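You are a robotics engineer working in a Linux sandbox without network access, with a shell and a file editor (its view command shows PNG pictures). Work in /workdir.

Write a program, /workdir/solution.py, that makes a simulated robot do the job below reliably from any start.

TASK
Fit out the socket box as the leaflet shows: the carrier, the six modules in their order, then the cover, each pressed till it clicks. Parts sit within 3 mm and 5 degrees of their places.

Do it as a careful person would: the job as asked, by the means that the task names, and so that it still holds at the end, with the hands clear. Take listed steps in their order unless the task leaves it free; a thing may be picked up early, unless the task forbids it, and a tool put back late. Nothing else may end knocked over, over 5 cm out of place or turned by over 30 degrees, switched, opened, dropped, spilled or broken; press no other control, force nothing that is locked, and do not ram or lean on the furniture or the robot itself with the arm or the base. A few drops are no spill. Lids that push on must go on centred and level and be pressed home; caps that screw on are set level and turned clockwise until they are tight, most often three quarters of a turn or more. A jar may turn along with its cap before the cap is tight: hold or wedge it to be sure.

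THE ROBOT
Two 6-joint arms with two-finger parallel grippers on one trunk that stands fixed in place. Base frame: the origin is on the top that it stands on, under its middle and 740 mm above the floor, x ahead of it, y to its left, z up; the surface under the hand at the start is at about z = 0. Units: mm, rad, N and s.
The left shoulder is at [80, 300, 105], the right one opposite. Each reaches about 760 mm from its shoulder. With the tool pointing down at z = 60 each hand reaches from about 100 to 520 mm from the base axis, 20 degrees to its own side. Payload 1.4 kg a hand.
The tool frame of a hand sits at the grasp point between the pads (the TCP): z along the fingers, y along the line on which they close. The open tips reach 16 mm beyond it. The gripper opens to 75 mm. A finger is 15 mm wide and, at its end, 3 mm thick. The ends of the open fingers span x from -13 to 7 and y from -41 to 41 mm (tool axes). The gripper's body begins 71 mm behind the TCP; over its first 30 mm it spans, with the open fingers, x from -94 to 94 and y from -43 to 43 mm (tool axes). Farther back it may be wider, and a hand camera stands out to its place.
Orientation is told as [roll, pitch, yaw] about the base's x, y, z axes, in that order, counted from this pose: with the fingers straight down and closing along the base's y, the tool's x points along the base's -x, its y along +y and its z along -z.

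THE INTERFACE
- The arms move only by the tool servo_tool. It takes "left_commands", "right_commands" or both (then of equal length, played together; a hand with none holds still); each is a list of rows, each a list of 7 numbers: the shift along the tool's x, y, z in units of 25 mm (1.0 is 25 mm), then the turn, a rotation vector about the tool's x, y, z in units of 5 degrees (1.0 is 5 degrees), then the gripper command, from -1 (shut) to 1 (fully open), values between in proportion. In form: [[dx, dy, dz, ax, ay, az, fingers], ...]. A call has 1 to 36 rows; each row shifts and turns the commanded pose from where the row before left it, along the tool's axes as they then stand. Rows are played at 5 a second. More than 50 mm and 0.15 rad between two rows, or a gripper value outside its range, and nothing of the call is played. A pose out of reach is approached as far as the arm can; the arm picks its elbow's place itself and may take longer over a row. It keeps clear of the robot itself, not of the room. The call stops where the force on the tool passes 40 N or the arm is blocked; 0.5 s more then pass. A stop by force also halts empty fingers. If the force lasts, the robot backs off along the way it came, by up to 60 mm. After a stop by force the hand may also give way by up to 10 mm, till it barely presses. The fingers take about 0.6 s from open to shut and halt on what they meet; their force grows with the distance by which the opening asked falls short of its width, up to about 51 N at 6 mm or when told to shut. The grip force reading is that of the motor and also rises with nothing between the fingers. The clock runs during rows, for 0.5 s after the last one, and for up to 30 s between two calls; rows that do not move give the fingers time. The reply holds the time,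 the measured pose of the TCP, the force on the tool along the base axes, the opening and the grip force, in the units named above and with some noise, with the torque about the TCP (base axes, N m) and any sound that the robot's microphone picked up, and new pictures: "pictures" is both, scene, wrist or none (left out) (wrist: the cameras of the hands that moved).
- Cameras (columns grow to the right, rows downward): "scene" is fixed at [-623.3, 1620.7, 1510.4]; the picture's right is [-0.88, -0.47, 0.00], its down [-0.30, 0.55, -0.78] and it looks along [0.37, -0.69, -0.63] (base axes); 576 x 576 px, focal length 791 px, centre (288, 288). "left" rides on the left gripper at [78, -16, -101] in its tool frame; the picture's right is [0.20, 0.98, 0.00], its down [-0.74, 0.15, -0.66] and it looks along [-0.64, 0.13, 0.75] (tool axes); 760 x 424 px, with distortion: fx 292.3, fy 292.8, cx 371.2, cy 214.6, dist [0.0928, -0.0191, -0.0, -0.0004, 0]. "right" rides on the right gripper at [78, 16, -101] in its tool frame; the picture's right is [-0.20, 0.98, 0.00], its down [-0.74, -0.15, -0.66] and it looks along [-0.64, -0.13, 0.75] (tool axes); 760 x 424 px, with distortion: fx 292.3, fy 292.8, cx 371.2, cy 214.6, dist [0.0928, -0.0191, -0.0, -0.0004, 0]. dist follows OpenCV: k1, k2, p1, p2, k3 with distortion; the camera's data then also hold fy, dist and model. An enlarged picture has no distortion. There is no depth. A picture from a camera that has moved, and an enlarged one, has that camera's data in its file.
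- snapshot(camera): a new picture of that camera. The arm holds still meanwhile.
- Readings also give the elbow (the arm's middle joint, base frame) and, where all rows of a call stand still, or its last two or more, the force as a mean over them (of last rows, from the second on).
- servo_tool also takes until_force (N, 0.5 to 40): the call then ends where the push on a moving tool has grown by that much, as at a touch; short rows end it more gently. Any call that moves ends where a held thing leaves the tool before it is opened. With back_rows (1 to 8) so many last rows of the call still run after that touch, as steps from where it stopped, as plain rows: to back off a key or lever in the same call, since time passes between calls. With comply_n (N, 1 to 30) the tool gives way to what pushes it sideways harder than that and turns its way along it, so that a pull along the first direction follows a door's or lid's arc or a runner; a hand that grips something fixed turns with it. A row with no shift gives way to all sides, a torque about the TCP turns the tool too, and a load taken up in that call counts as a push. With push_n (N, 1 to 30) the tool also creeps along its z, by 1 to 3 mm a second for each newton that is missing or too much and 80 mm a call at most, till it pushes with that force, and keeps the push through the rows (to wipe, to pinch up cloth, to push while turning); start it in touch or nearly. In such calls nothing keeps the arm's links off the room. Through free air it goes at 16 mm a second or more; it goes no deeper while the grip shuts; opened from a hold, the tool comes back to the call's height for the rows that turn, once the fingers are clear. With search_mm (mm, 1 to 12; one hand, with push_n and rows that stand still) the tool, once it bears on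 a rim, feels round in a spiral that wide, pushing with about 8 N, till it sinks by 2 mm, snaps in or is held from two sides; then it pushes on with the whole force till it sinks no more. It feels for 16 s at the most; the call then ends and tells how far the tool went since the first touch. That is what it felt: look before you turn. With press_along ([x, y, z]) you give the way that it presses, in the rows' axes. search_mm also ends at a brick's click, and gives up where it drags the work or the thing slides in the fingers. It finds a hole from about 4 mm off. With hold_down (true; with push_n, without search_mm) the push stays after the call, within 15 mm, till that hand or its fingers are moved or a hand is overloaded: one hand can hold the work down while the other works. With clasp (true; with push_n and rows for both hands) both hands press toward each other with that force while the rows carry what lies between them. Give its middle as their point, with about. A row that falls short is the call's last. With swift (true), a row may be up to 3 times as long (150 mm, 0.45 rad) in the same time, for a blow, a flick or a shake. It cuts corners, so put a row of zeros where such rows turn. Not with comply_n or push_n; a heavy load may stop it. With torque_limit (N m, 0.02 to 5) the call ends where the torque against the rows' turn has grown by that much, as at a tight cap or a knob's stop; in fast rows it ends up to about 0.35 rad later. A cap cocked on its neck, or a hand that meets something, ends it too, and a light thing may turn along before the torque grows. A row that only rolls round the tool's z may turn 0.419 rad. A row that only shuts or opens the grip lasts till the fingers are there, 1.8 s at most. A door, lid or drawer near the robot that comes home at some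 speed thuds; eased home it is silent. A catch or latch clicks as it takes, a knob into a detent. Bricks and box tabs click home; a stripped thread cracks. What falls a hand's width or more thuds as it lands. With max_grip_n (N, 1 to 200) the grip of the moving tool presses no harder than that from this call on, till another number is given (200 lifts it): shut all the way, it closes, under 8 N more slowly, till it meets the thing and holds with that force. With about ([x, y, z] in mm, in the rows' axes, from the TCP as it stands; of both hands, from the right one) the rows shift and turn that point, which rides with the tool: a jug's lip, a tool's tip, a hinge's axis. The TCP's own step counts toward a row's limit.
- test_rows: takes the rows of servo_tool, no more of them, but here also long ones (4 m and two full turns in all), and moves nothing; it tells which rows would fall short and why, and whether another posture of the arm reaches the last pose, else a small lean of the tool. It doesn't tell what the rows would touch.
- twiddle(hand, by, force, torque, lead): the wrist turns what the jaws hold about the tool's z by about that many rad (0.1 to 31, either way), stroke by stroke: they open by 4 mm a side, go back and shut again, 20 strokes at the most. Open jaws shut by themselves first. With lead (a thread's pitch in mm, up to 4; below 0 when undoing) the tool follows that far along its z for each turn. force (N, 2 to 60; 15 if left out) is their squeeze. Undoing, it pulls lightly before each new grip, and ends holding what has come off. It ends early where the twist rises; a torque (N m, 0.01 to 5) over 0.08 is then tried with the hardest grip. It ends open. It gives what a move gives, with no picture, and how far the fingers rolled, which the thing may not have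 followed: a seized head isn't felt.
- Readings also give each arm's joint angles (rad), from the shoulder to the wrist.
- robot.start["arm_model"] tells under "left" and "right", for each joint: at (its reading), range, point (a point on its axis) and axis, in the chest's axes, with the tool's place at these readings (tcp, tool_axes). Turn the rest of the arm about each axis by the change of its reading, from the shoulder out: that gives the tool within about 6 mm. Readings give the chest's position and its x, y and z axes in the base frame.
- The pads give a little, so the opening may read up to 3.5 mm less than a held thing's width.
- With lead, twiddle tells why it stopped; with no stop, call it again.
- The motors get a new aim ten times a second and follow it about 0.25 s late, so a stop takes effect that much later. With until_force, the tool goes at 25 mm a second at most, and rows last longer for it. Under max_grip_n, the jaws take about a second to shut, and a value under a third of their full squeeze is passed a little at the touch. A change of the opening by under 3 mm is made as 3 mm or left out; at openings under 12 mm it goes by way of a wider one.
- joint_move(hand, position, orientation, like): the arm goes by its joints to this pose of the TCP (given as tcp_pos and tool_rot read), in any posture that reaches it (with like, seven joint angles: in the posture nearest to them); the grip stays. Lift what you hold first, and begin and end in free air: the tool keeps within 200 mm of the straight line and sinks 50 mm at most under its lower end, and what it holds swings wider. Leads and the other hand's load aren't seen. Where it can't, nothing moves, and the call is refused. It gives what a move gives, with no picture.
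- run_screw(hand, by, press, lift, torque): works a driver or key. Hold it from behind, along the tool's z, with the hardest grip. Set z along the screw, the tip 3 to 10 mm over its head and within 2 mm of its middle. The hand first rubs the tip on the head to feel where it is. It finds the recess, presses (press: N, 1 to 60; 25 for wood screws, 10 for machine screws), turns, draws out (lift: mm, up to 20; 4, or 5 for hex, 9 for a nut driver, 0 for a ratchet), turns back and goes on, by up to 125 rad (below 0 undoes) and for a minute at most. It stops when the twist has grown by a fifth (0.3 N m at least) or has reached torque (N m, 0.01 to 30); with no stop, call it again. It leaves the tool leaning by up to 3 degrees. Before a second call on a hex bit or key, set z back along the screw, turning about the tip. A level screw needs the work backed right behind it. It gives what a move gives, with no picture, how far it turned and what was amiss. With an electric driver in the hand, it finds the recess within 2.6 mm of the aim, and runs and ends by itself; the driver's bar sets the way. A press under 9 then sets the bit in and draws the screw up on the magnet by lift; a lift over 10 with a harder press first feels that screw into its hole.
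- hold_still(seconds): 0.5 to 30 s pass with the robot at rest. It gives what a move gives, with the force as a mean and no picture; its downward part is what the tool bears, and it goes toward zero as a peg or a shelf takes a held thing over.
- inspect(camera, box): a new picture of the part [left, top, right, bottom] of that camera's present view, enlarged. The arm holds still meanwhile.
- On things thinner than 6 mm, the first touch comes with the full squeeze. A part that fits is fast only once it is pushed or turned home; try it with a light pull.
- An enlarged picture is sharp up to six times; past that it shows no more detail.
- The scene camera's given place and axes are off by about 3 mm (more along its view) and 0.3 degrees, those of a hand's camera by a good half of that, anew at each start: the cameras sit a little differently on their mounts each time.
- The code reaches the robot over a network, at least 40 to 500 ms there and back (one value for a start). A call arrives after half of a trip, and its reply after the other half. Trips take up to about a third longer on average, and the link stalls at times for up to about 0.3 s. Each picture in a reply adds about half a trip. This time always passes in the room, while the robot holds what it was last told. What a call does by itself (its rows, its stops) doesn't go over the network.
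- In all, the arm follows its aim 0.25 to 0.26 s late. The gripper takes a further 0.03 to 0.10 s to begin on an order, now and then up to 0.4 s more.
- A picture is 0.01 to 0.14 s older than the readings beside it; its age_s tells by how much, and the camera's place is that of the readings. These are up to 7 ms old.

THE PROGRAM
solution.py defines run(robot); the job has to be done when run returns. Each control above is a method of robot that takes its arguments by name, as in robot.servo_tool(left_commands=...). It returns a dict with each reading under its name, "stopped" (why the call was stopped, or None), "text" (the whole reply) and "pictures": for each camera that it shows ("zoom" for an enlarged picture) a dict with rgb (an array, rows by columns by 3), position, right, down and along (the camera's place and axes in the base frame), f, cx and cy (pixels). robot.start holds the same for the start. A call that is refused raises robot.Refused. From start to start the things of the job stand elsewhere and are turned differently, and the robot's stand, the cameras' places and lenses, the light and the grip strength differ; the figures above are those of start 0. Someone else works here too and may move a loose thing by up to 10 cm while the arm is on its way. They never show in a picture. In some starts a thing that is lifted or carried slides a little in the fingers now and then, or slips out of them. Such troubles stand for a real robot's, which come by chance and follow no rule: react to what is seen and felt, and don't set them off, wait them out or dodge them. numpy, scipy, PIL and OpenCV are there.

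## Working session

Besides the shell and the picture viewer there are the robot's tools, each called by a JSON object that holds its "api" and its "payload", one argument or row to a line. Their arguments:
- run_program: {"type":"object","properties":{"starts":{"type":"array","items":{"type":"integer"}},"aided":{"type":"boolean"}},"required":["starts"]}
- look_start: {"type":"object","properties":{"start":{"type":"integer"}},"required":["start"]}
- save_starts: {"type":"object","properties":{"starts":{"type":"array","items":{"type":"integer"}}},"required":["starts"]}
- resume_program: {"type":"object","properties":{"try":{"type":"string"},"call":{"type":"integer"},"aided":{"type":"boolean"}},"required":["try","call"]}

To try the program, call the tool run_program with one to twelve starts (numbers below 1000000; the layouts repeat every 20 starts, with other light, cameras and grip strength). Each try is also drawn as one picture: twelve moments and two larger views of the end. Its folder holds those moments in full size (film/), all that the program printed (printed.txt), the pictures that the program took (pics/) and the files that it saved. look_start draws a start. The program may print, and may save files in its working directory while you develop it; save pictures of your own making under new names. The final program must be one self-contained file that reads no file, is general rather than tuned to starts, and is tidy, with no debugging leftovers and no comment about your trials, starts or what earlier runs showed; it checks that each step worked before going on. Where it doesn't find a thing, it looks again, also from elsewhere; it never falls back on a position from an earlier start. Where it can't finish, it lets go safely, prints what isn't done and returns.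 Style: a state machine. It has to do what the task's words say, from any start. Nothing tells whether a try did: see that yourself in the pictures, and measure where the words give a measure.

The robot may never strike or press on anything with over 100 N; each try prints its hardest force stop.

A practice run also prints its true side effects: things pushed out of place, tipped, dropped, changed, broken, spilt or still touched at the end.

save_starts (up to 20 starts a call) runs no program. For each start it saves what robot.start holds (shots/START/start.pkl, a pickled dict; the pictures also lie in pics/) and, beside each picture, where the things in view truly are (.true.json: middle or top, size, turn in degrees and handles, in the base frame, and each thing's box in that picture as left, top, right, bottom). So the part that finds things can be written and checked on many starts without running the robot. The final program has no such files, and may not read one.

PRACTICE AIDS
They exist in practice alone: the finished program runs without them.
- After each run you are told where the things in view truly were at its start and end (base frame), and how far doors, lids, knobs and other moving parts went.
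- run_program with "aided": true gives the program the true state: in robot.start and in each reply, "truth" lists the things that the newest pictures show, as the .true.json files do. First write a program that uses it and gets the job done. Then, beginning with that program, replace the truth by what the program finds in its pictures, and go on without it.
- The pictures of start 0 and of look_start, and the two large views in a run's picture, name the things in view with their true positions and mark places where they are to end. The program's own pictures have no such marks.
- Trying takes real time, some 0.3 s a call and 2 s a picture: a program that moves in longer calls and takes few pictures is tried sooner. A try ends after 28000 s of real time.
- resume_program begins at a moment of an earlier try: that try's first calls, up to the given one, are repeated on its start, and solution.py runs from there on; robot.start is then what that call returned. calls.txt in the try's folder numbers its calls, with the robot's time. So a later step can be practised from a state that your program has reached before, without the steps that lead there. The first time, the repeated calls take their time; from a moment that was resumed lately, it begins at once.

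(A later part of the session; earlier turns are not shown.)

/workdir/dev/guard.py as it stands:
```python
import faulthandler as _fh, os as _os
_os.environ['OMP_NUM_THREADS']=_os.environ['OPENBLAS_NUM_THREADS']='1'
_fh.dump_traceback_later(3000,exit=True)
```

```bash
cd /workdir && cat src/p7*.py src/p6*.py
```

```text
# ---------------------------------------------------------------- choosing grasps and places

HOVER, FINGER_ROOM = 45.0, 11.0


def hover_over(tools, height=HOVER):
    """The tool poses raised, in the plane between the fingers."""
    closing = tools[..., :3, 1]
    return pose(position=height * unit(EZ - closing * closing[..., 2:])) @ tools


class Grasps:
    """The ways to hold a part: tool poses in its axes, widths, drawbacks, and which can seat it."""

    LEANS, OFF_CENTRE = range(-170, 181, 10), 65

    def __init__(self, part):
        rows, half = [], part.shape.half
        if part.frame:
            tips = 8.5 if part.paint == 'dark' else 7
            for yaw, lean, along in product((0, 180), range(-30, 31, 10), (0, -25, 25, -50, 50, -80, 80)):
                drawback = min((along / 25) ** 2, 6) + (lean / 20) ** 2
                rows.append((yaw, 0, lean, along, tips + self.overhang(lean), 2 * half[1], drawback, abs(along) < self.OFF_CENTRE))
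        else:
            for yaw, lean in product((0, 180, 90, 270), self.LEANS):
                width = 2 * half[1 if yaw % 180 == 0 else 0]
                if abs(lean) <= 30:
                    rows.append((yaw, 0, lean, 0, CAP_FOOT + 3 + self.overhang(lean), width, (lean / 25) ** 2, yaw % 180 == 0))
                elif abs(lean) <= 120:
                    rows.append((yaw, 0, lean, 2.5 * np.sign(lean), 32, width, 0.5, 0))
                else:
                    rows.append((yaw, 0, lean, 0, 10, width - 3, 1, 0))
            out = 8 if part.socket else 2.5
            for roll, lean in product((90, -90), self.LEANS):
                rows.append((0, roll, lean, out * np.sin(lean * DEG), half[2] + out * np.cos(lean * DEG), 2 * half[2], 2.5, 0))
        yaw, roll, lean, aside, height, self.widths, self.drawbacks, seats = np.array(rows, float).T
        sides = shift(z=half[2]) @ pose(turns(2, yaw * DEG) @ turns(0, roll * DEG)) @ shift(z=-half[2])
        self.poses = sides @ pose(turns(1, lean * DEG) @ DOWN, np.c_[aside, 0 * aside, height]) @ shift(*-PAD)
        self.seats = seats > 0

    @staticmethod
    def overhang(lean):
        """How far a fingertip reaches below the middle of its pad."""
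        return 5 * np.cos(lean * DEG) + 6 * abs(np.sin(lean * DEG))


class Plan:
    """What it costs to get a part to its seat, from each grasp and from each free place on the table."""

    ASKEW = 2.0

    def __init__(self, room, part):
        self.room, self.part, self.grasps = room, part, Grasps(part)
        self.setting_down = 5.0 + 3 * max(part.moves - 2, 0)
        self.failed = np.reshape(part.failed_grasps, (-1, 4, 4))
        self.seating = np.min([[self.seat_costs(arm, twin @ self.grasps.poses, self.grasps.widths) for arm in room.arms]
                               for twin in (np.eye(4), HALF_TURN)], axis=0)
        self.seating[:, ~self.grasps.seats] = np.inf
        self.onward, self.places, self.from_place = self.seating, None, None
        if part in room.loose and self.choices().min() > self.setting_down:
            self.add_places()

    def strain(self, arm, tools, widths, hover=HOVER, without=()):
        """How risky it is to come down to each of these tool poses; infinite where it can't be done."""
        costs = np.full(len(tools), np.inf)
        index = np.nonzero((tools[:, 2, 2] < -0.45) & (length(tools[:, :3, 3] - arm.base) < 700))[0]
        index = index[arm.slack(arm.backward(tools[index])) > -0.1]
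        low, high = arm.joints_for(tools[index]), arm.joints_for(hover_over(tools[index], hover))
        slack = np.minimum(arm.slack(low), arm.slack(high))
        obstacles = self.room.obstacles(arm, (self.part, *without), planning=True)
        for width in np.unique(widths[index]):
            own = (slack > 0.03) & (widths[index] == width)
            if own.any():
                gap = np.min([arm.clearance(q[own], obstacles, min(width + FINGER_ROOM, FULL_OPEN), wary=2.5)
                              for q in (low, (low + high) / 2, high)], axis=0)
                costs[index[own]] = np.where(gap > 0.7, (0.1 / slack[own]) ** 2 + (3 / np.maximum(gap, 0.7)) ** 2, np.inf)
        return costs + 1 + tools[:, 2, 2]

    def seat_costs(self, arm, grasps, widths):
        """The cost of seating the part with each grasp; one that hides a module's foot from the camera is dear."""
        hidden = np.maximum(grasps[:, 2, 0] - 0.09, 0) * (not self.part.frame)
        tools = shift(z=5) @ self.room.box @ self.part.seat @ grasps
        return self.strain(arm, tools, widths, self.part.entry - 5) + (hidden / 0.12) ** 2

    def hold_costs(self, places, without=()):
        """The cost of each grasp by each arm at each of these poses of the part."""
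        tools, widths = (places[:, None] @ self.grasps.poses).reshape(-1, 4, 4), np.tile(self.grasps.widths, len(places))
        return np.array([self.strain(arm, tools, widths, without=without).reshape(len(places), -1) for arm in self.room.arms])

    def picks(self, without=()):
        """The cost of taking the part from where it lies, by arm and grasp; one like those that failed is dear."""
        tools = self.part.pose @ self.grasps.poses
        likeness = np.exp(15 * (np.einsum('nij,kij->nk', tools[:, :3, :3], self.failed[:, :3, :3]) - 3)).sum(1)
        hidden = np.array([self.share_hidden(hover_over(tools, 18) @ arm.mount, without) for arm in self.room.arms])
        return self.hold_costs(self.part.pose[None], without)[:, 0] + self.grasps.drawbacks + 1.5 * likeness ** 2 + 12 * hidden ** 2

    def share_hidden(self, cameras, without):
        """How much of a module other things hide from each of these cameras."""
        if self.part.frame:
            return np.zeros(len(cameras))
        shape = self.part.shape
        corners = carry(self.part.pose, shape.centre + 0.7 * CORNERS * shape.half)
        sights = corners[:, None] + unit(cameras[:, None, :3, 3] - corners)[:, :, None] * np.arange(8, 90, 8)[:, None]
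        gaps = Obstacles(self.room.standing_blocks((self.part, *without)), -1000).gaps(sights.reshape(len(cameras), -1, 3))
        return (gaps.reshape(sights.shape[:3]) < 0).any(2).mean(1)

    def choices(self, without=()):
        return self.picks(without) + self.onward

    def with_nips(self):
        """A plan that takes the part in some poor way, only to move it to where it can be held better."""
        plan, grasps, rng = copy(self), copy(self.grasps), np.random.default_rng(self.part.moves)
        nips = self.wall_nips if self.part.frame else self.edge_nips
        grasps.poses, grasps.widths, grasps.drawbacks = nips(rng)
        plan.grasps, plan.onward = grasps, self.onward.min() + 2 * self.setting_down
        return plan

    def edge_nips(self, rng):
        """Grasps near a module's edges: their poses, widths and drawbacks."""
        grasps, shape = self.grasps, self.part.shape
        index = np.repeat(np.nonzero((self.part.pose @ grasps.poses)[:, 2, 2] < -0.4)[0], 60)
        steps = pose(turns(1, rng.uniform(-5, 5, len(index)) * DEG), rng.uniform(-18, 18, (len(index), 3)) * (1, 0, 1))
        pads = grasps.poses[index] @ shift(*PAD) @ steps
        depths = (shape.half - np.abs(pads[:, :3, 3] - shape.centre)).min(1)
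        fine = depths > 3.5
        return pads[fine] @ shift(*-PAD), grasps.widths[index[fine]], grasps.drawbacks[index[fine]] + 30 / depths[fine]

    def wall_nips(self, rng):
        """Grasps on one wall of a frame, with a finger inside it: their poses, widths and drawbacks."""
        shape, n = self.part.shape, 6000
        walls = shape.solid[rng.integers(4, size=n)]
        ends = walls[:, 3] < walls[:, 4]
        widths = 2 * np.where(ends, walls[:, 3], walls[:, 4])
        pads = walls[:, :3] + rng.uniform(-1, 1, (n, 3)) * np.maximum(walls[:, 3:] - 10, 0)
        pads[:, 2] = rng.uniform(5, 2 * shape.half[2] - 4, n)
        leans = rng.uniform(-np.pi, np.pi, n)
        poses = pose(turns(2, np.pi * (rng.integers(2, size=n) + ends / 2)) @ turns(1, leans) @ DOWN, pads) @ shift(*-PAD)
        hands = [self.room.arms[0].hand_balls(width + FINGER_ROOM) for width in widths]
        points, radii = np.array(hands)[..., :3], hands[0][:, 3]
        own = Obstacles([(self.part.pose @ shift(*block[:3]), block[3:]) for block in shape.solid], -1000)
        tools = self.part.pose @ poses
        gaps = np.min([(own.gaps(points @ np.swapaxes(at[:, :3, :3], 1, 2) + at[:, None, :3, 3]) - radii).min(1)
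                       for at in (tools, hover_over(tools, 7), hover_over(tools, 20))], axis=0)
        fine = (gaps > 1.5) & (tools[:, 2, 2] < -0.45)
        unrighted = np.maximum(np.abs(leans) - np.where(ends, 40, 25) * DEG, 0) * np.where(ends, 1, 3)
        return poses[fine], widths[fine], ((4 / gaps) ** 2 + np.abs(pads[:, 0]) / 25 + 15 * unrighted)[fine]

    def free_places(self):
        """Poses in which the part could rest on a flat top, clear of other things."""
        part, shape, places = self.part, self.part.shape, []
        standing = Obstacles(TRUNK + self.room.standing_blocks((part,)), -1000)
        spots, chosen = np.array(list(product(range(140, 520, 10), range(-560, 680, 10), [20.0]))), []
        spots = spots[np.ptp(self.room.level(spots[:, None] + CORNERS * 18), axis=1) == 0]
        room = np.minimum(standing.gaps(spots[:, None])[:, 0], 80)
        while room.max() > 40:
            chosen.append(spots[room.argmax()] * (1, 1, 0))
            room[length(spots[:, :2] - chosen[-1][:2]) < 48] = 0
        spots = np.reshape(chosen, (-1, 3))
        lying = (abs(part.pose[2, 1]) > 0.6, part.pose[2, 2] < 0.6 or not part.socket)
        rests = [(np.eye(3), np.pi)] + [(turns(axis, 85 * DEG), 2 * np.pi) for axis in (0, 1) if lying[axis] and not part.frame]
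        for rotation in np.vstack([turns(2, np.arange(12) * span / 12) @ rest for rest, span in rests]):
            corners = (shape.corners - shape.centre) @ rotation.T
            levels = self.room.level(spots[:, None] + corners * (1 if part.frame else 0.7))
            flat = np.ptp(levels, axis=1) == 0
            placed = pose(rotation, spots[flat] + (levels[flat, :1] - corners[:, 2].min()) * EZ - rotation @ shape.centre)
            places.append(placed[standing.gaps(carry(placed, part.balls()[:, :3])).min(1) > 28])
        return np.vstack(places)

    def add_places(self):
        """Also weighs the ways that set the part down once or twice."""
        self.places = self.free_places()
        if not len(self.places):
            return
        holds = self.hold_costs(self.places)
        puts = holds
        if not self.part.frame:
            by_lean = holds.reshape(*holds.shape[:2], -1, len(Grasps.LEANS))
            askew = np.minimum(np.roll(by_lean, 1, -1), np.roll(by_lean, -1, -1)).reshape(holds.shape)
            puts = np.minimum(holds, askew + self.ASKEW)
        for _ in range(2):
            self.from_place = (holds + self.grasps.drawbacks + self.onward[:, None]).min((0, 2))
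            self.onward = np.minimum(self.seating, (puts + self.from_place[:, None]).min(1) + self.setting_down)

    def best_place(self, arm):
        """Where to set down what that arm holds: the cost, and the part's pose when it is let go.

        A part that can't be set flat from its grasp is let go on an edge, as little tilted as may be.
        """
        if self.places is None:
            self.add_places()
        part, best = self.part, (np.inf, None)
        axis, outline = EX if part.frame else arm.grasp[:3, 1], np.vstack(part.shape.hulls(np.eye(4)))
        tilts = sorted([*range(-180, 180, 10), 5, -5], key=abs) if len(self.places) else ()
        for tilt, twin in product(tilts, (np.eye(4), HALF_TURN)):
            penalty = self.setting_down + self.ASKEW * min((tilt / 10) ** 2, 6 + abs(tilt) / 10)
            if penalty + min(self.from_place.min(), 1000) > best[0]:
                break
            poses = self.places @ twin @ nudged(np.eye(4), np.r_[0, 0, 0, axis * tilt * DEG], part.shape.centre)
            sunk = carry(self.places, outline)[..., 2].min(1) - carry(poses, outline)[..., 2].min(1)
            poses[:, 2, 3] += sunk if abs(tilt) > 10 or part.frame else abs(tilt) * 0.15
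            costs = self.strain(arm, poses @ arm.grasp, np.full(len(poses), arm.width)) + np.minimum(self.from_place, 1000)
            if costs.min() + penalty < best[0]:
                best = costs.min() + penalty, poses[costs.argmin()]
        return best

# ---------------------------------------------------------------- what stands on the table

class Room:
    """Where the things are, as far as seen."""

    def __init__(self, arms):
        self.arms, self.parts = arms, parts_in_order()
        self.box_shape, self.leaflet_shape = box_shape(), leaflet_shape()
        self.box, self.box_height, self.box_lost = None, 0, False
        self.leaflet, self.boards = None, []

    @property
    def loose(self):
        """The parts that are known to lie about."""
        held = [arm.held for arm in self.arms]
        return [part for part in self.parts if part.pose is not None and not part.fitted and part not in held]

    @property
    def missing(self):
        return [part for part in self.parts if part.pose is None]

    @property
    def next_part(self):
        return next((part for part in self.parts if not part.fitted), None)

    def over_box(self, part, placed):
        return (np.abs(carry(inverse(self.box) @ placed, part.shape.centre)[:2]) < (110, 35)).all()

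    def assembly(self):
        """The shape of the box with what has been fitted to it."""
        shape = Shape()
        shape.add(self.box_shape, np.zeros(3))
        shape.spots = self.box_shape.spots
        for part in self.parts:
            if part.fitted:
                shape.add(part.shape, part.seat[:3, 3])
        return shape.finish(3)

    def box_blocks(self):
        blocks = [(shift(z=PLATE_TOP / 2), (140, 60, PLATE_TOP / 2)), (shift(z=RIM / 2), (105, 30, RIM / 2)),
                  (shift(-117, 0, 38), (13, 12, 12))]
        blocks += [part.block(part.seat) for part in self.parts if part.fitted]
        return [(self.box @ placed, np.array(half, float)) for placed, half in blocks]

    def standing_blocks(self, without=()):
        """All that rises above the table and the boards."""
        if self.leaflet is None:
            return STANDS + [(shift(300, 0, 0), np.array([400.0, 900, 85])), (shift(630, 0, 150), np.array([130.0, 500, 150]))]
        leaflet = [(self.leaflet @ SHEET @ shift(0, 150, -20), np.array([220.0, 163, 27])),
                   (self.leaflet @ shift(0, 40, 80), np.array([212.0, 65, 80]))]
        return STANDS + self.box_blocks() + leaflet + [part.block(part.pose) for part in self.loose if part not in without]

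    def obstacles(self, arm, without=(), floor=0, planning=False):
        """What that arm can run into, leaving out the parts named."""
        blocks = self.standing_blocks(without) + [(placed @ shift(*shape.centre), shape.half) for placed, shape in self.boards]
        other = self.arms[arm is self.arms[0]]
        shoulder, elbow, pitch, wrist, _, tool = other.frames(other.parked if planning else other.q)
        hand = carry(tool, other.hand_balls(FULL_OPEN)[:, :3])
        for points in (np.array([other.base, shoulder, elbow]), np.array([elbow, pitch, wrist]), hand):
            low, high = points.min(0) - 55, points.max(0) + 55
            blocks.append((shift(*(low + high) / 2), (high - low) / 2))
        return Obstacles(blocks, floor)

    def level(self, points):
        """The height of the flat top under each point; not a number near an edge or off the known table."""
        flats = [(placed, shape.half[:2], BOARD_TOP) for placed, shape in self.boards] + [(self.leaflet, (210, 96), np.nan)]
        known = [carry(placed, CORNERS * (*half, 0)) for placed, half, _ in flats]
        known += [carry(placed, CORNERS * half) for placed, half in STANDS + self.box_blocks()]
        sides = ConvexHull(np.vstack(known)[:, :2]).equations
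        height = np.where((points[..., :2] @ sides[:, :2].T + sides[:, 2]).max(-1) < -10, 0.0, np.nan)
        for placed, half, top in flats:
            beyond = (np.abs(carry(inverse(placed), points)[..., :2]) - half).max(-1)
            height = np.where(beyond < -12, top, np.where(beyond < 12, np.nan, height))
        return height

    def update_views(self, views):
        """Gives the hand cameras' views their poses by the newest calibration."""
        for view in views:
            if view.arm:
                view.camera = view.arm.tool_at(view.joints) @ view.arm.mount

    def masked(self, views, box):
        """The views with the stands, the leaflet and the known loose parts blocked, and the box if so told."""
        hulls = [carry(placed, CORNERS * half) for placed, half in STANDS + (self.box_blocks() if box else [])]
        hulls.append(carry(self.leaflet @ SHEET, (0, 152.5, 0) + CORNERS * (210, 152.5, 1)))
        out = [copy(view) for view in views]
        for view in out:
            view.blocked = view.blocked.copy()
            view.block(hulls, 3)
            view.block([hull for part in self.loose for hull in part.shape.hulls(part.pose)], 1)
        return out

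    def block_nearer(self, view, part):
        """Blocks what stands between the camera and a part."""
        eye, hulls = view.camera[:3, 3], []
        for other in self.loose:
            if other is not part and length(other.middle - eye) < length(part.middle - eye):
                hulls += other.shape.hulls(other.pose)
        view.block(hulls, 0.5)

    def find_boards(self, views):
        """Finds the boards on which the frames and the modules were laid out."""
        top_map, self.boards = TopMap(views, BOARD_TOP), []
        for shape, frames in ((board_shape(125, 110), True), (board_shape(110, 100), False)):
            middles = [part.middle for part in self.loose if part.frame == frames]
            zone, found = top_map.within(np.mean(middles or [self.box[:3, 3]], axis=0), 110), []
            for placed in top_map.places(shape, BOARD_TOP, np.arange(0, 180, 2) * DEG, 8, zone):
                fits = [seek_near(view, shape, placed, 10, 0, (10, 10, 2, 0.01, 0.01, 0.04))
                        for view in best_views(views, shape, placed, 4)]
                if fits:
                    placed = fused(fits)
                    merits = [Fit(fit.view, shape, placed, (2, 2, 1, 0.005, 0.005, 0.005), (2, 1)).edges for fit in fits]
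                    found.append((np.mean(merits), flat_pose(*placed[:2, 3], 0, yaw_of(placed))))
            if found:
                self.boards.append((max(found, key=lambda entry: entry[0])[1], shape))
```

```bash
cd /workdir && cat src/p1*.py src/p2*.py
```

```text
# ---------------------------------------------------------------- shapes of the things

class Shape:
    """Edges to fit, blocks that hide them or can be hit, and spots of a known paint."""

    def __init__(self):
        self.lines, self.blocks, self.spots = [], [], []

    def line(self, a, b):
        self.lines.append((np.array(a, float), np.array(b, float)))

    def loop(self, points):
        for a, b in zip(points, np.roll(points, 1, axis=0)):
            self.line(a, b)

    def rect(self, a, b, z, x=0.0, y=0.0):
        self.loop([(x + i * a, y + j * b, z) for i, j in ((1, 1), (-1, 1), (-1, -1), (1, -1))])

    def circle(self, radius, z, x=0.0, y=0.0, sides=24):
        angles = np.arange(sides) * 2 * np.pi / sides
        radius /= np.cos(np.pi / sides)
        self.loop([(x + radius * np.cos(t), y + radius * np.sin(t), z) for t in angles])

    def posts(self, a, b, low, high, inset=0.0):
        for i, j in product((1, -1), repeat=2):
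            self.line((i * (a - inset), j * (b - inset), low), (i * a, j * b, high))

    def block(self, a, b, low, high, x=0.0, y=0.0):
        self.blocks.append((x, y, (low + high) / 2, a, b, (high - low) / 2))

    def ring(self, a, b, inner_a, inner_b, low, high):
        for side in (1, -1):
            self.block(a, (b - inner_b) / 2, low, high, y=side * (b + inner_b) / 2)
            self.block((a - inner_a) / 2, b, low, high, x=side * (a + inner_a) / 2)

    def paint(self, colour, xs, ys, zs):
        self.spots += [(colour, point) for point in product(xs, ys, zs)]

    def add(self, other, offset):
        self.lines += [(a + offset, b + offset) for a, b in other.lines]
        self.blocks += [(*(block[:3] + offset), *block[3:]) for block in other.solid]

    def finish(self, spacing):
        counts = [max(1, int(length(b - a) / spacing)) for a, b in self.lines]
        self.points = np.array([a + (b - a) * (k + 0.5) / n
                                for (a, b), n in zip(self.lines, counts) for k in range(n)])
        self.tangents = np.repeat([unit(b - a) for a, b in self.lines], counts, axis=0)
        self.solid = np.array(self.blocks)
        low = (self.solid[:, :3] - self.solid[:, 3:]).min(0)
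        high = (self.solid[:, :3] + self.solid[:, 3:]).max(0)
        self.centre, self.half = (low + high) / 2, (high - low) / 2
        self.radius = length(self.half)
        self.corners = self.centre + CORNERS * self.half
        self.spot_paints = np.array([PAINTS.index(c) for c, _ in self.spots], int)
        self.spot_points = np.array([p for _, p in self.spots], float).reshape(-1, 3)
        return self

    def hulls(self, placed):
        return [carry(placed, block[:3] + CORNERS * block[3:]) for block in self.solid]

    def hides(self, points, eye):
        """Which of the points lie behind a block, seen from the eye."""
        rays = unit(eye - points)
        rays = np.where(np.abs(rays) < 1e-9, 1e-9, rays)[:, None]
        middle = (self.solid[:, :3] - points[:, None]) / rays
        reach = (self.solid[:, 3:] - 0.02) / np.abs(rays)
        enter, leave = (middle - reach).max(2), (middle + reach).min(2)
        return (leave > np.maximum(enter, 0) + 0.25).any(1)


PAINTS = ['dark', 'white', 'red', 'yellow', 'green', 'blue', 'orange']
RIM, PLATE_TOP, CARRIER_TOP, COVER_TOP, BOARD_TOP = 58.0, 21.5, 14.0, 19.0, 9.0
CAP_FOOT, CAP_TOP, CAP_HALF, BOWL_FLOOR, PITCH = 24.7, 38.0, 22.5, 26.0, 23.5
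SHEET = pose(turns(0, 60 * DEG), (0, -96, 2))


def box_shape():
    s = Shape()
    s.block(139.4, 59.4, 3, PLATE_TOP)
    s.rect(139.4, 59.4, PLATE_TOP)
    s.rect(139.4, 59.4, 3)
    s.posts(139.4, 59.4, 3, PLATE_TOP)
    s.ring(105, 30, 95.5, 25, PLATE_TOP, RIM)
    s.rect(105, 30, RIM)
    s.rect(95.5, 25, RIM)
    s.rect(105, 30, PLATE_TOP)
    s.posts(105, 30, PLATE_TOP, RIM)
    for y in (2.4, 4.7, -2.4, -4.7):
        s.line((-95.5, y, RIM - 15.75), (95.5, y, RIM - 15.75))
    s.rect(35.4, 8.15, PLATE_TOP, y=-44.75)
    s.paint('orange', (-110, -116, -122), (-3, 3), (44,))
    return s.finish(4)


def carrier_shape():
    s, flange = Shape(), 5.7
    s.ring(98.5, 25.9, 92.1, 21.5, flange, CARRIER_TOP)
    s.ring(94, 23, 92.1, 21.5, 0, flange)
    for rect in ((98.5, 25.9, CARRIER_TOP), (98.5, 25.9, flange), (92.1, 21.5, CARRIER_TOP), (92.1, 21.5, 0), (94, 23, 0)):
        s.rect(*rect)
    s.posts(98.5, 25.9, flange, CARRIER_TOP)
    for x in np.arange(-2, 3) * PITCH:
        s.block(1.05, 21.5, flange, CARRIER_TOP, x=x)
        for side, z in product((1.05, -1.05), (flange, CARRIER_TOP)):
            s.line((x + side, -21.5, z), (x + side, 21.5, z))
        s.paint('dark', (x,), (-12, 0, 12), (CARRIER_TOP,))
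    s.paint('dark', np.linspace(-90, 90, 10), (-23.7, 23.7), (CARRIER_TOP,))
    s.paint('dark', (-95, 95), (-12, 0, 12), (CARRIER_TOP,))
    return s.finish(3)


def cover_shape():
    s = Shape()
    s.ring(105, 30, 93.6, 23.4, 11, COVER_TOP)
    s.ring(105, 30, 100, 27, 0, 11)
    for rect in ((105, 30, COVER_TOP), (105, 30, 0), (93.6, 23.4, COVER_TOP), (93.6, 23.4, 11), (100, 27, 0)):
        s.rect(*rect)
    s.posts(105, 30, 0, COVER_TOP)
    s.paint('white', np.linspace(-95, 95, 10), (-26.5, 26.5), (COVER_TOP,))
    s.paint('white', (-99, 99), (-14, 0, 14), (COVER_TOP,))
    return s.finish(3)


def module_shape(colour, half):
    """A coloured cap on a dark body with a bevelled foot, and what its kind has on top."""
    s, bevel, inset, brim = Shape(), 2.25, 1.5, 37.75
    a, b, body_a, body_b = half - 0.27, CAP_HALF - 0.25, half - 1.8, 20.5
    s.block(a, b, CAP_FOOT, brim)
    s.rect(a, b, CAP_FOOT)
    s.rect(a, b, brim)
    s.posts(a, b, CAP_FOOT, brim)
    s.block(body_a, body_b, bevel, CAP_FOOT)
    s.rect(body_a, body_b, bevel)
    s.posts(body_a, body_b, bevel, CAP_FOOT)
    s.block(body_a - inset, body_b - inset, 0, bevel)
    s.rect(body_a - inset, body_b - inset, 0)
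    s.posts(body_a, body_b, 0, bevel, inset)
    if half == CAP_HALF:
        s.circle(18.75, CAP_TOP)
    elif colour == 'dark':
        s.block(8.8, 18.95, brim, 39.9)
        s.rect(8.8, 18.95, 39.9)
        s.rect(4.1, 1.6, 40.4)
    elif colour == 'yellow':
        for y in (9, -9):
            s.rect(6.6, 2.8, 38.15, y=y)
    elif colour == 'green':
        s.block(7.7, 13.05, brim, 39.3)
        s.rect(7.7, 13.05, 39.3)
    else:
        s.block(5.5, 5.5, brim, 44)
        s.circle(8, 42.7, sides=12)
        s.circle(6.5, 44.2, sides=12)
    across, along = np.array([-0.5, 0.5]) * a, (-14, 0, 14)
    s.paint(colour, (-a, a), along, (30, 34))
    s.paint(colour, across, (-b, b), (32,))
    s.paint(colour, (-0.8 * a, 0.8 * a), (-18, 18), (40 if colour == 'dark' else CAP_TOP,))
    s.paint('dark', (-body_a, body_a), along, (7, 15))
    s.paint('dark', across, (-body_b, body_b), (11,))
    s.paint('dark', across, (-10, 10), (0,))
    return s.finish(2.5)


def board_shape(a, b):
    s = Shape()
    s.block(a, b, 0, BOARD_TOP)
    s.rect(a, b, BOARD_TOP)
    s.rect(a, b, 0)
    return s.finish(6)


def leaflet_shape():
    """The sheet's outline, its panels and the drawing from above, on the leaning stand."""
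    s = Shape()
    s.block(210, 96, -2, -1)
    sheet = Shape()
    sheet.rect(210, 152.5, 0, y=152.5)
    sheet.rect(45.5, 19.7, 0, 151.5, 63)
    for u in (-100.3, 0, 100.3):
        sheet.line((u, 7, 0), (u, 272, 0))
    for t in (140, 272):
        sheet.line((-200, t, 0), (200, t, 0))
    s.lines = [(carry(SHEET, a), carry(SHEET, b)) for a, b in sheet.lines]
    return s.finish(6)


class Part:
    """A part to fit: its shape, its seat in the box, and where it was last seen."""

    def __init__(self, name, shape, paint, seat, mouth, entry):
        """The part enters its place at the mouth's height over the seat, and clears all at the entry's.

        It sinks to the snug height without force. A module gives the one before it a berth.
        """
        self.name, self.shape, self.paint = name, shape, paint
        self.seat, self.mouth, self.entry = seat, mouth, entry
        self.frame = shape.half[0] > 50
        self.socket = not self.frame and shape.half[0] > 20
        self.snug = 4.0 if self.frame else 6.0 if self.socket else 10.5
        self.berth = 0.0 if self.frame or paint == 'white' else 0.6
        self.pose, self.in_doubt, self.lifted, self.fitted = None, False, False, False
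        self.failed_grasps, self.shunned, self.doubts, self.moves, self.jams, self.pin_evidence = [], [], 0, 0, 0, 0

    @property
    def middle(self):
        return carry(self.pose, self.shape.centre)

    def attitudes(self, leaning):
        """The ways a module can lie on a flat top, or also lean on something, in every direction."""
        rests = [(np.eye(3), np.pi / 2 if self.socket else np.pi), (turns(0, np.pi), np.pi)]
        for axis in (1,) if self.socket else (1, 0):
            tilts = (85,) if not leaning else (20, 45, 65, 85, 105) if axis else (20, 85)
            rests += [(turns(axis, tilt * DEG), 2 * np.pi) for tilt in tilts]
        return [turns(2, yaw) @ rest for rest, span in rests for yaw in np.arange(0, span - 0.01, 11.25 * DEG)]

    def block(self, placed):
        """The block that the part takes up at a pose."""
        return placed @ shift(*self.shape.centre), self.shape.half

    def balls(self):
        """Balls (x, y, z, radius) that roughly fill the part."""
        centre, half = self.shape.centre, self.shape.half
        radius = min(half.min(), 13)
        steps = [np.linspace(radius - h, h - radius, int(np.ceil(h / radius - 0.2))) for h in half]
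        return np.array([(*(centre + offset), radius + 1) for offset in product(*steps)])


def parts_in_order():
    """The parts as the leaflet orders them; the box's x runs from the gland to the far end."""
    modules = [('white socket', 'white', -70), ('black rocker', 'dark', -35.25), ('yellow charger', 'yellow', -11.75),
               ('green pilot light', 'green', 11.75), ('blue dimmer', 'blue', 35.25), ('red socket', 'red', 70)]
    return [Part('carrier', carrier_shape(), 'dark', shift(z=RIM - 6), 6, 30),
            *(Part(name, module_shape(paint, 22.5 if 'socket' in name else 11.25), paint, shift(x, 0, 41.5), 24.5, 46)
              for name, paint, x in modules),
            Part('cover', cover_shape(), 'white', shift(z=RIM), 9, 36)]


# ---------------------------------------------------------------- pictures and edge fitting

def sample(image, pixels, border=cv2.BORDER_REPLICATE):
    """The image read between its pixels, at an array of (column, row) pairs."""
    grid = np.asarray(pixels, np.float32)
    values = cv2.remap(image, grid.reshape(len(grid), -1, 2), None, cv2.INTER_LINEAR, borderMode=border)
    return values.reshape(grid.shape[:-1] + image.shape[2:])


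def edge_field(image, blocked):
    """Edge strength (0 to 1) times the cosine and sine of twice the edge's angle."""
    log = np.log(image + 20)
    gx, gy = cv2.Sobel(log, -1, 1, 0) / 8, cv2.Sobel(log, -1, 0, 1) / 8
    xx, yy, xy = (gx * gx).sum(2), (gy * gy).sum(2), (gx * gy).sum(2)
    field = np.dstack([yy - xx, -2 * xy]) / (xx + yy + 0.05 ** 2)[..., None]
    field[cv2.dilate(blocked, np.ones((3, 3), np.uint8)) > 0] = 0
    return field


def doubled(tangents):
    angle = 2 * np.arctan2(tangents[:, 1], tangents[:, 0])
    return np.c_[np.cos(angle), np.sin(angle)].astype(np.float32)


class View:
    """A picture, its lens, the camera's pose, the pixels that are blocked and the shapes that may screen others."""

    def __init__(self, rgb, focal, centre, radial, camera):
        self.image = cv2.GaussianBlur(rgb.astype(np.float32), (0, 0), 0.7)
        self.focal, self.centre, self.radial = np.array(focal), np.array(centre), radial
        self.camera = camera
        self.size = np.array(rgb.shape[1::-1])
        self.blocked = np.zeros(rgb.shape[:2], np.uint8)
        self.wood = np.median(self.image[::8, ::8].reshape(-1, 3), axis=0)
        self.arm = self.joints = self.behind_fingers = None
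        self.screens = []

    @classmethod
    def of(cls, picture):
        u, _, vt = np.linalg.svd(np.c_[picture['right'], picture['down'], picture['along']])
        return cls(picture['rgb'], (picture['f'], picture.get('fy', picture['f'])),
                   (picture['cx'] - 0.5, picture['cy'] - 0.5), picture.get('dist', (0, 0))[:2],
                   pose(u @ vt, picture['position']))

    def project(self, points):
        """Pixels of points given in the camera's axes."""
        flat = points[..., :2] / np.maximum(points[..., 2:], 1)
        r2 = np.minimum((flat * flat).sum(-1, keepdims=True), 3)
        return self.centre + self.focal * flat * (1 + self.radial[0] * r2 + self.radial[1] * r2 * r2)

    def pixels(self, points):
        return self.project(carry(inverse(self.camera), points))

    def rays(self, pixels):
        flat = bent = (pixels - self.centre) / self.focal
        for _ in range(6 if self.radial[0] else 0):
            r2 = (flat * flat).sum(-1, keepdims=True)
            flat = bent / (1 + self.radial[0] * r2 + self.radial[1] * r2 * r2)
        return np.concatenate([flat, np.ones_like(flat[..., :1])], -1)

    def shows(self, pixels):
        inside = ((pixels > 3) & (pixels < self.size - 4)).all(-1)
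        column, row = pixels[inside].round().astype(int).T
        inside[inside] = self.blocked[row, column] == 0
        return inside

    def screened(self, placed, points):
        """Which points of a thing at that pose lie behind one of the screens."""
        hidden = np.zeros(len(points), bool)
        for shape, at in self.screens:
            hidden |= shape.hides(carry(inverse(at) @ placed, points), carry(inverse(at), self.camera[:3, 3]))
        return hidden

    def grain(self, point):
        """About how many mm a pixel covers at that point."""
        return max(carry(inverse(self.camera), point)[2], 30) / self.focal[0]

    def block(self, hulls, margin):
        """Blocks what lies behind convex things, each given by its corners."""
        for corners in hulls:
            local = carry(inverse(self.camera), corners)
            spread = np.linspace(local[:, None], local, 5).reshape(-1, 3)
            grown = (spread[:, None] + CORNERS * margin).reshape(-1, 3)
            grown = grown[grown[:, 2] > 0.5 * length(grown[:, :2])]
            if len(grown):
                cv2.fillConvexPoly(self.blocked, cv2.convexHull(self.project(grown).astype(np.int32)), 1)

    def balance(self, tint):
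        """Takes the wood to be of this tint, and as light as most of the picture."""
        free = self.image[::6, ::6][self.blocked[::6, ::6] == 0]
        if len(free):
            self.wood = tint / tint.mean() * np.percentile(free.mean(1), 60)

    def share_shown(self, shape, placed):
        points = carry(inverse(self.camera) @ placed, shape.points[::3])
        return (self.shows(self.project(points)) & (points[:, 2] > 20)).mean()

    def patch(self, point, radius, grain):
        """The surroundings of a point, as a camera aimed at it would see them."""
        offset = carry(inverse(self.camera), point)
        aim = turn(unit(np.cross(EZ, offset)) * np.arccos(unit(offset)[2]))
        half, focal = int(radius / grain), length(offset) / grain
        steps = np.arange(-half, half + 1) / focal
        rays = np.dstack([*np.meshgrid(steps, steps), np.ones((2 * half + 1,) * 2)]) @ aim.T
        source = self.project(rays * 1000)
        shrink = grain / self.grain(point)
        image = cv2.GaussianBlur(self.image, (0, 0), 0.4 * shrink) if shrink > 1.5 else self.image
        out = View(sample(image, source), (focal, focal), (half, half), (0, 0), self.camera @ pose(aim))
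        out.blocked, out.wood = (~self.shows(source)).astype(np.uint8), self.wood
        return out


class Fit:
    """A shape's pose as seen in a view, with how well and how much of it was seen."""

    def __init__(self, view, shape, placed, prior, reaches, spots=True):
        self.view, self.shape = view, shape
        weight = np.diag(np.asarray(prior, float) ** -2) if np.ndim(prior) == 1 else prior
        grain = view.grain(carry(placed, shape.centre))
        self.pose = placed
        for reach in reaches:
            reach = max(reach / grain, 0.9)
            self.match(reach)
            for _ in range(3):
                misses, jacobian = self.misses()
                trust = 0.3 * self.strength / (misses ** 2 + (0.5 * reach) ** 2)
                self.information = jacobian.T @ (jacobian * trust[:, None])
                pull = jacobian.T @ (trust * misses) + weight @ step_between(placed, self.pose, shape.centre)
                self.pose = nudged(self.pose, -np.linalg.solve(self.information + weight, pull), shape.centre)
        support = self.strength * np.exp(-0.5 * (self.misses()[0] / reach) ** 2)
        self.edges = float(support.sum() / (len(support) + 3))
        self.paint = self.paint_match() if spots and shape.spots else 1.0
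        self.merit = self.edges * (0.3 + 0.7 * self.paint)
        self.score = self.merit * ramp(self.seen, -0.1, 0.6)

    def match(self, reach):
        """Finds the picture's edge next to each visible point of the shape's edges."""
        view, shape = self.view, self.shape
        local = inverse(view.camera) @ self.pose
        open_to_eye = ~shape.hides(shape.points, inverse(local)[:3, 3])
        points = carry(local, shape.points)
        seen = open_to_eye & (points[:, 2] > 20) & view.shows(view.project(points)) & ~view.screened(self.pose, shape.points)
        self.seen = seen.sum() / max(open_to_eye.sum(), 1)
        self.points, points = shape.points[seen], points[seen]
        self.strength, self.planes = np.zeros(0), np.zeros((0, 3))
        if not seen.any():
            return
        pixels = view.project(points)
        tangents = view.project(points + shape.tangents[seen] @ local[:3, :3].T) - pixels
        normals = unit(tangents) @ [[0, 1], [-1, 0]]
        offsets = np.arange(-int(2.5 * reach + 2), int(2.5 * reach + 2) + 1)
        grid = (pixels[:, None, None] + offsets[:, None, None] * normals[:, None, None]
                + np.linspace(-1, 1, 5)[:, None] * tangents[:, None, None])
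        profile = sample(view.image, grid).mean(2)
        slope, offsets = length(profile[:, 2:] - profile[:, :-2]) / 2, offsets[1:-1]
        contrast = slope / (profile[:, 1:-1].mean(2) + 20)
        strength = contrast / (contrast + 0.04) * (contrast > 0.008)
        peak = np.pad((slope[:, 1:-1] >= slope[:, 2:]) & (slope[:, 1:-1] > slope[:, :-2]), ((0, 0), (1, 1)))
        merit = peak * strength * np.exp(-0.5 * (offsets / reach) ** 2)
        rows, best = np.arange(len(pixels)), np.clip(merit.argmax(1), 1, len(offsets) - 2)
        before, at, after = (slope[rows, best + k] for k in (-1, 0, 1))
        fine = np.clip(0.5 * (before - after) / np.minimum(before - 2 * at + after, -1e-6), -0.5, 0.5)
        found = pixels + (offsets[best] + fine)[:, None] * normals
        planes = unit(np.cross(view.rays(found), view.rays(found + unit(tangents))))
        per_pixel = np.abs((planes * (view.rays(found + normals) - view.rays(found))).sum(1)) * points[:, 2]
        self.planes = planes / np.maximum(per_pixel, 1e-3)[:, None]
        self.strength = np.where(merit[rows, best] > 0, strength[rows, best], 0)

    def misses(self):
        """Distances in pixels from the matched edges, and how a nudge changes them."""
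        local = inverse(self.view.camera) @ self.pose
        normals = self.planes @ local[:3, :3]
        return ((carry(local, self.points) * self.planes).sum(1),
                np.c_[normals, np.cross(self.points - self.shape.centre, normals)])

    def weight(self):
        """How firmly the fit pins the pose down, given that the camera's own pose is a little off."""
        local = inverse(self.view.camera) @ self.pose
        back, lever = local[:3, :3].T, carry(local, self.shape.centre)
        spread = np.block([[back, -back @ np.cross(np.eye(3), lever)], [np.zeros((3, 3)), back]])
        shake = np.repeat([0.7, 0.003] if self.view.arm else [4.0, 0.006], 3)
        own = np.linalg.inv(0.1 * self.information + np.diag([1e-4] * 3 + [4] * 3))
        return np.linalg.inv(own + spread * shake ** 2 @ spread.T)

    def paint_match(self):
        """How well the spots in plain view show their paints; the worst paint counts the most."""
        shape, camera = self.shape, inverse(self.pose) @ self.view.camera
        pixels = self.view.pixels(carry(self.pose, shape.spot_points))
        seen = self.view.shows(pixels) & ~self.view.screened(self.pose, shape.spot_points)
        for eye in carry(camera, 0.16 * length(camera[:3, 3] - shape.centre) * np.array([EX, -EX, EY, -EY])):
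            seen &= ~shape.hides(shape.spot_points, eye)
        if not seen.any():
            return 0.7
        paints = shape.spot_paints[seen]
        shown = paint_shares(sample(self.view.image, pixels[seen]), self.view.wood)[np.arange(len(paints)), paints]
        return float(0.5 * shown.mean() + 0.5 * min(shown[paints == p].mean() for p in set(paints)))


def ramp(value, low, high):
    return np.clip((value - low) / (high - low), 0, 1)


def paint_shares(rgb, wood):
    """How much each colour looks like each of the paints, judged against the table's wood."""
    log = np.log((rgb + 8) / (wood + 8)).astype(np.float32)
    a, b, light = log[..., 0] - log[..., 1], log[..., 1] - log[..., 2], log.mean(-1)
    red = ramp(a - np.maximum(b, 0), 0.15, 0.3) * ramp(b, 0.18, 0.08)
    yellow = ramp(b - 0.8 * a, 0.11, 0.2) * ramp(a + 0.1 * light, -0.2, -0.1)
    green = ramp(a + 0.1 * light, -0.12, -0.22) * ramp(b - 0.5 * a, 0.02, 0.11)
    blue = ramp(b, -0.2, -0.27) * ramp(a, 0.1, 0)
    orange = ramp(a - 0.3 * b, 0.12, 0.25) * ramp(b, -0.07, 0.02)
    plain, grey = 1 - np.maximum.reduce([red, yellow, green, blue]), ramp(b, -0.06, -0.11)
    dark = plain * np.maximum(ramp(light, -0.5, -0.9), grey * ramp(light, 0.25, 0))
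    white = plain * ramp(light, -0.8, -0.3) * (0.4 + 0.6 * grey * ramp(light, -0.3, 0.15))
    return np.stack([dark, white, red, yellow, green, blue, orange], -1)


def slide(view, shape, guesses, radius, grain, keep):
    """Slides each guess over the picture; gives the best few, each where it fits best."""
    middle = carry(guesses[0], shape.centre)
    depth = length(middle - view.camera[:3, 3])
    extent = shape.radius * min(1.8, depth / max(depth - 0.7 * shape.radius, 1))
    patch = view.patch(middle, extent + radius, grain)
    maps = np.dstack([edge_field(patch.image, patch.blocked),
                      paint_shares(patch.image, patch.wood) * (patch.blocked == 0)[..., None]])
    span = int(radius / grain)
    maps = np.pad(cv2.GaussianBlur(maps, (0, 0), 1.3).transpose(2, 0, 1), ((0, 0), (span, span), (span, span)))
    windows = np.lib.stride_tricks.sliding_window_view(maps, (2 * span + 1,) * 2, (1, 2))[..., ::2, ::2]
    thin = slice(None, None, max(1, len(shape.points) // 160))
    points, tangents = shape.points[thin], shape.tangents[thin]

    def shown(model_points, local):
        pixels = patch.project(carry(local, model_points))
        open_to_eye = ~shape.hides(model_points, inverse(local)[:3, 3])
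        seen = open_to_eye & ((pixels > 0) & (pixels < patch.size - 1)).all(1)
        return seen, pixels[seen], max(open_to_eye.sum(), 1)

    found = []
    for guess in guesses:
        local = inverse(patch.camera) @ guess
        seen, pixels, count = shown(points, local)
        angles = doubled(patch.project(carry(local, points[seen] + tangents[seen])) - pixels)
        column, row = pixels.round().astype(int).T
        score = np.einsum('nc,cnij->ij', angles, windows[:2, row, column]) / count
        seen, pixels, count = shown(shape.spot_points, local)
        column, row = pixels.round().astype(int).T
        score += 0.4 * windows[2 + shape.spot_paints[seen], row, column].sum(0) / max(count, 20)
        down, right = (np.array(np.unravel_index(score.argmax(), score.shape)) * 2 - span) / patch.focal
        found.append((score.max(), patch.camera @ pose(turn((-down, right, 0))) @ local))
    found.sort(key=lambda entry: -entry[0])
    return [placed for _, placed in found[:keep]]
```

```bash
cd /workdir && cat dev/lib.py && cat dev/x9.py 2>/dev/null || cat src/x9.py; ls dev src; cat build.sh; cat src/p9*
```

```text
import os,glob,json,pickle,time,sys
os.environ['OMP_NUM_THREADS']=os.environ['OPENBLAS_NUM_THREADS']='1'
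for _f in sorted(glob.glob('/workdir/src/p*.py')): exec(compile(open(_f).read(),_f,'exec'))
cv2.setNumThreads(1)
np.set_printoptions(precision=2,suppress=True,linewidth=190)
def tilt_of(T):return np.arccos(np.clip(T[2,2],-1,1))
LAY=[0,1,2,6,7,9,11,12,13,19]
def truth(s):
    T={}
    for c in('scene','left','right'):
        for t in json.load(open(f'/workdir/shots/{s%20}/pics/000_{c}.true.json'))['things']:
            n=t['name'];T[n.split()[-1] if n in('socket box','socket strip leaflet') else n.split()[1]+'board' if 'board' in n else n.split()[0]]=t
    return T
def szooms(s): return dict(zip(['box','carrier','cover','board','leaflet'],sorted(glob.glob(f'/workdir/runs/008_start{s}/pics/*zoom.png'))))
def loadpic(f):
    p=json.load(open(f[:-4]+'.json'));p['rgb']=cv2.imread(f)[:,:,::-1].copy();return p
def loadpng(f): return View.of(loadpic(f))
def bgr(v,sc=1): return cv2.resize(np.clip(v.image[:,:,::-1],0,255).astype(np.uint8),None,fx=sc,fy=sc,interpolation=cv2.INTER_CUBIC if sc>=1 else cv2.INTER_AREA)
def draw(v,m,T,sc=1,im=None,col=(0,255,0)):
    if im is None: im=bgr(v,sc)
    X=inverse(v.camera)@T
    ok=~m.hides(m.points,inverse(X)[:3,3])
    for p,d in zip(m.points[ok],m.tangents[ok]):
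        P=carry(X,np.array([p-d*.7,p+d*.7]))
        if P[0,2]<20:continue
        a,b=(v.project(P)+.5)*sc-.5
        if abs(a).max()<5000: cv2.line(im,tuple((a*16).astype(int)),tuple((b*16).astype(int)),col,1,cv2.LINE_AA,4)
    return im
def label(im,t,y=14): cv2.putText(im,t,(3,y),0,0.45,(0,0,0),3);cv2.putText(im,t,(3,y),0,0.45,(0,255,255),1);return im
def grid(ims,cols):
    h=max(i.shape[0] for i in ims);w=max(i.shape[1] for i in ims);m=np.zeros((-(-len(ims)//cols)*h,cols*w,3),np.uint8)
    for k,i in enumerate(ims):m[k//cols*h:k//cols*h+i.shape[0],k%cols*w:k%cols*w+i.shape[1]]=i
    return m
def loadlog(run):
    L=[e for e in pickle.load(open(f'/workdir/runs/{run}/log.pkl','rb')) if 'pic' in e]
    for e in L:e['pic']['rgb']=cv2.imdecode(e['pic']['rgb'],1)
    return L
def bundle(make,D,obs,reaches,prior=(30,30,30,.2,.2,.2),quiet=False):
    """obs: [view,pose]; fits the dims in D"""
    D=dict(D);free=list(D);n=len(free)
    for reach in reaches:
        m=make(**D);dP=[]
        cnt=None
        ends=lambda m:np.array(m.lines)
        E0=ends(m);sp=None
        # per-point line index and fraction
        li=[];fr=[];k=0
        for j,(a,b) in enumerate(m.lines):
            c=1
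            t=(m.points[k]-a)@(b-a)/((b-a)@(b-a));c=int(round(.5/t))
            li+=[j]*c;fr+=[(i+.5)/c for i in range(c)];k+=c
        li=np.array(li);fr=np.array(fr)[:,None]
        for k in free:
            dE=(ends(make(**{**D,k:D[k]+.001}))-E0)/.001;dP.append(dE[li,0]*(1-fr)+dE[li,1]*fr)
        dP=np.array(dP);A=np.eye(n)*.3;b=np.zeros(n);sc=[]
        for o in obs:
            f=Fit(o[0],m,o[1],prior,[reach,reach],False);o[1]=f.pose;sc.append(f.edges)
            r,Jp=f.misses();Jd=(dP[:,f.index]*Jp[:,:3]).sum(2).T
            s=max(reach/o[0].grain(f.pose[:3,3]),.9);w=np.sqrt(f.strength/(1+(r/(.7*s))**2))/s
            Jp=np.vstack([Jp*w[:,None],np.diag(1/np.array(prior))]);Jd=np.vstack([Jd*w[:,None],np.zeros((6,n))]);r=np.r_[r*w,np.zeros(6)]
            Q,_=np.linalg.qr(Jp);Jd-=Q@(Q.T@Jd);r=r-Q@(Q.T@r);A+=Jd.T@Jd;b+=Jd.T@r
        for k,x in zip(free,-np.linalg.solve(A,b)):D[k]+=x
    sd=np.sqrt(np.diag(np.linalg.inv(A)))
    print(' '.join(f'{k}={D[k]:.2f}({e:.2f})' for k,e in zip(free,sd)),'scores',np.percentile(sc,[0,10,50,90]))
    return D
def read_pose(r,side): return pose(Rotation.from_euler('xyz',r[side+'_tool_rot']).as_matrix()@DOWN,r[side+'_tcp_pos'])
def mount(side,s=0):
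    st=pickle.load(open(f'/workdir/shots/{s%20}/start.pkl','rb'));return inverse(read_pose(st,side))@View.of(st['pictures'][side]).camera
MOUNT={s:mount(s) for s in('left','right')}
def handview(p,side,w):
    v=View.of(p);T=v.camera@inverse(MOUNT[side]);v.block([carry(T,h) for h in finger_hulls(w)+[body_hull()]],2.5);v.side=side;v.q=Chain(side).backward(T);return v
def sweepviews(run,n=16):
    fs=sorted(glob.glob(f'/workdir/runs/{run}/pics/*left.png')+glob.glob(f'/workdir/runs/{run}/pics/*right.png'))
    return [handview(loadpic(f),'left' if 'left' in f else 'right',0) for f in fs if '/000_' not in f][:n]
def unpack(d):
    v=View.__new__(View);v.screens=[];v.__dict__.update(d);v.image=cv2.imdecode(d['image'],1).astype(np.float32)
    for k in('blocked','behind_fingers'):
        if d.get(k) is not None:setattr(v,k,cv2.imdecode(d[k],0))
    return v
def runlog(run,tags=None):
    L=[e for e in pickle.load(open(f'/workdir/runs/{run}/log.pkl','rb')) if tags is None or e['tag'] in tags]
    for e in L:e['views']=[unpack(v) for v in e.get('views',[])]
    return L
PARTS={p.name:p for p in parts_in_order()}
K6=np.array([1,1,1,57.3,57.3,57.3])
def assembly(fitted):
    r=Room([None,None])
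    for p,f in zip(r.parts,fitted):p.fitted=f
    return r.assembly()
def shown(e,k=0,sc=1,raw=False):
    v=e['views'][k];m=assembly(e['fitted']) if e['tag']=='box' else PARTS[e['part']].shape
    im=bgr(v,sc)
    if not raw:
        b=cv2.resize(v.blocked,im.shape[1::-1])>0;im[b]=im[b]*.7+np.array([0,0,40])
        if e['P'] is not None:draw(v,m,e['P'],sc,im)
    return label(im,f"{e['n']} {e['tag']} {e['part']} {e['m']:.2f}")
sys.modules['sol']=sys.modules['__main__']
def ck(run,n):
    job=pickle.load(open(f'/workdir/runs/{run}/ck{n}.pkl','rb'))[0]
    for p in job.room.parts:
        for k,v in dict(in_doubt=False,failed_grasps=[],moves=0).items():p.__dict__.setdefault(k,v)
    for a in job.arms:a.__dict__.setdefault('barred',np.zeros((0,6)));a.daring=float(os.environ.get('DARE',0))
    return job
def alllog(runs,tags,f=lambda e:True):
    out=[]
    for r in runs:
        for d in sorted(glob.glob(f'/workdir/runs/{r}*')):
            if not os.path.exists(d+'/log.pkl'):continue
            for e in pickle.load(open(d+'/log.pkl','rb')):
                if e['tag'] in tags and f(e):e['run']=d.split('/')[-1];e['packed']=e.pop('views',[]);out.append(e)
    return out
def opened(e):e=dict(e);e['views']=[unpack(v) for v in e['packed']];return e
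def droptest(spy,job,state,seed,most=6):
    rng=np.random.default_rng(seed);cur=[''];S=dict(left=rng.integers(4,45),drops=0,bad=0,target=int(rng.integers(2))*-1,stuck=set())
    Room.next_part=property(lambda room:room.parts[S['target']])
    base=spy.__getattr__('servo_tool')
    def servo_tool(**k):
        key=[x for x in k if x.endswith('_commands')][0];arm=job.arms[key[0]=='r'];rows=k[key]
        if arm.held and arm.held.frame and abs(carry(arm.grasp,PAD)[1])<10 and abs(carry(arm.grasp,PAD)[0])<88 and len(rows)>6 and cur[0] in('pick','approach','steer','set_down'):
            if S['left']>len(rows) and cur[0]!='steer':S['left']-=len(rows);return base(**k)
            name=arm.held.name;n=int(np.clip(S['left'],3,min(len(rows),28)));S.update(left=rng.integers(4,60),drops=S['drops']+1,bad=0)
            o=base(**{key:rows[:n]+[[0]*6+[min(1,2*(arm.width+12)/75-1)]]*3+[[0]*6+[-1]]*4})
            spy.snapshot(camera='scene');t=TR[name];b=TR['box'];d=turns(2,-b['yaw']*DEG)@(np.array(t['centre'])-b['centre']*np.array([1,1,0]))
            o['stopped']=f"DROP {name} {np.round(d)} tilt {t['tilt']} yaw {(t['yaw']-b['yaw']+90)%180-90:.0f}"
            return o
        return base(**k)
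    spy.servo_tool=servo_tool
    def stop(job,state):
        cur[0]=state.__name__
        if cur[0]=='recover':S['bad']+=1
        if S['bad']>4:
            print('STUCK',job.room.next_part.name);S['stuck'].add(S['target']);S.update(target=-1-S['target'],bad=0);job.searches=2
            return len(S['stuck'])==2 or not job.room.next_part.pose is not None
        return cur[0]=='approach' and S['drops']>=most
    loop(job,state,stop,300,40)
def run(robot):
    spy=Spy(robot);job=Job(spy)
    droptest(spy,job,job.survey,int(abs(robot.start['left_tcp_pos'][0])*1000+abs(robot.start['right_tcp_pos'][1])*7777))
dev:
b1.py
b2.py
b3.py
bund.py
c1.py
c2.py
ctx.sh
dump.py
e1.py
e2.py
e3.py
e4.py
e5.py
ed.py
final_036.py
final_044.py
guard.py
h1.py
h2.py
h3.py
hooks.py
kin.py
lastpics.py
lib.py
show.py
shw.py
src_044
t1.py
t2.py
t3.py
t4.py
t5.py
t6.py
t7.py
t8.py
t9.py
t_arm.py
t_body.py
t_body2.py
t_body3.py
t_body4.py
t_body5.py
t_cand.py
t_foot.py
t_foot2.py
t_leaf.py
t_lean.py
t_mc.py
t_moves.py
t_near.py
t_near2.py
t_reach.py
t_reach2.py
t_sight.py
t_sight2.py
t_sight3.py
t_study.py
t_w.py
tailpics.py
tru.py
unused.py
v1.py
v2.py
v3.py
v4.py
vis0.py
x1.py
x2.py
x3.py
x4.py
x5.py
x6.py
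x7.py
x8.py
x9.py
xm.py

src:
p0_geom.py
p1_shapes.py
p2_vision.py
p3_kin.py
p4_find.py
p5_arm.py
p6_room.py
p7_plan.py
p8_job.py
p9_run.py
#!/bin/bash
cd /workdir; (cat dev/guard.py src/p*.py; for f in "$@"; do cat dev/$f; done) > solution.py; python3 -m py_compile solution.py


MOST_STEPS, MOST_SETBACKS, MOST_SEARCHES = 300, 25, 5


def run(robot):
    job, setbacks = Job(robot), 0
    state = job.survey
    for _ in range(MOST_STEPS):
        try:
            state = state()
        except (Interrupted, np.linalg.LinAlgError) as reason:
            print(f'Setback in {state.__name__}: {reason}.')
            setbacks += 1
            state = job.recover
        if state is None or setbacks > MOST_SETBACKS or job.searches >= MOST_SEARCHES:
            break
    job.finish()
```

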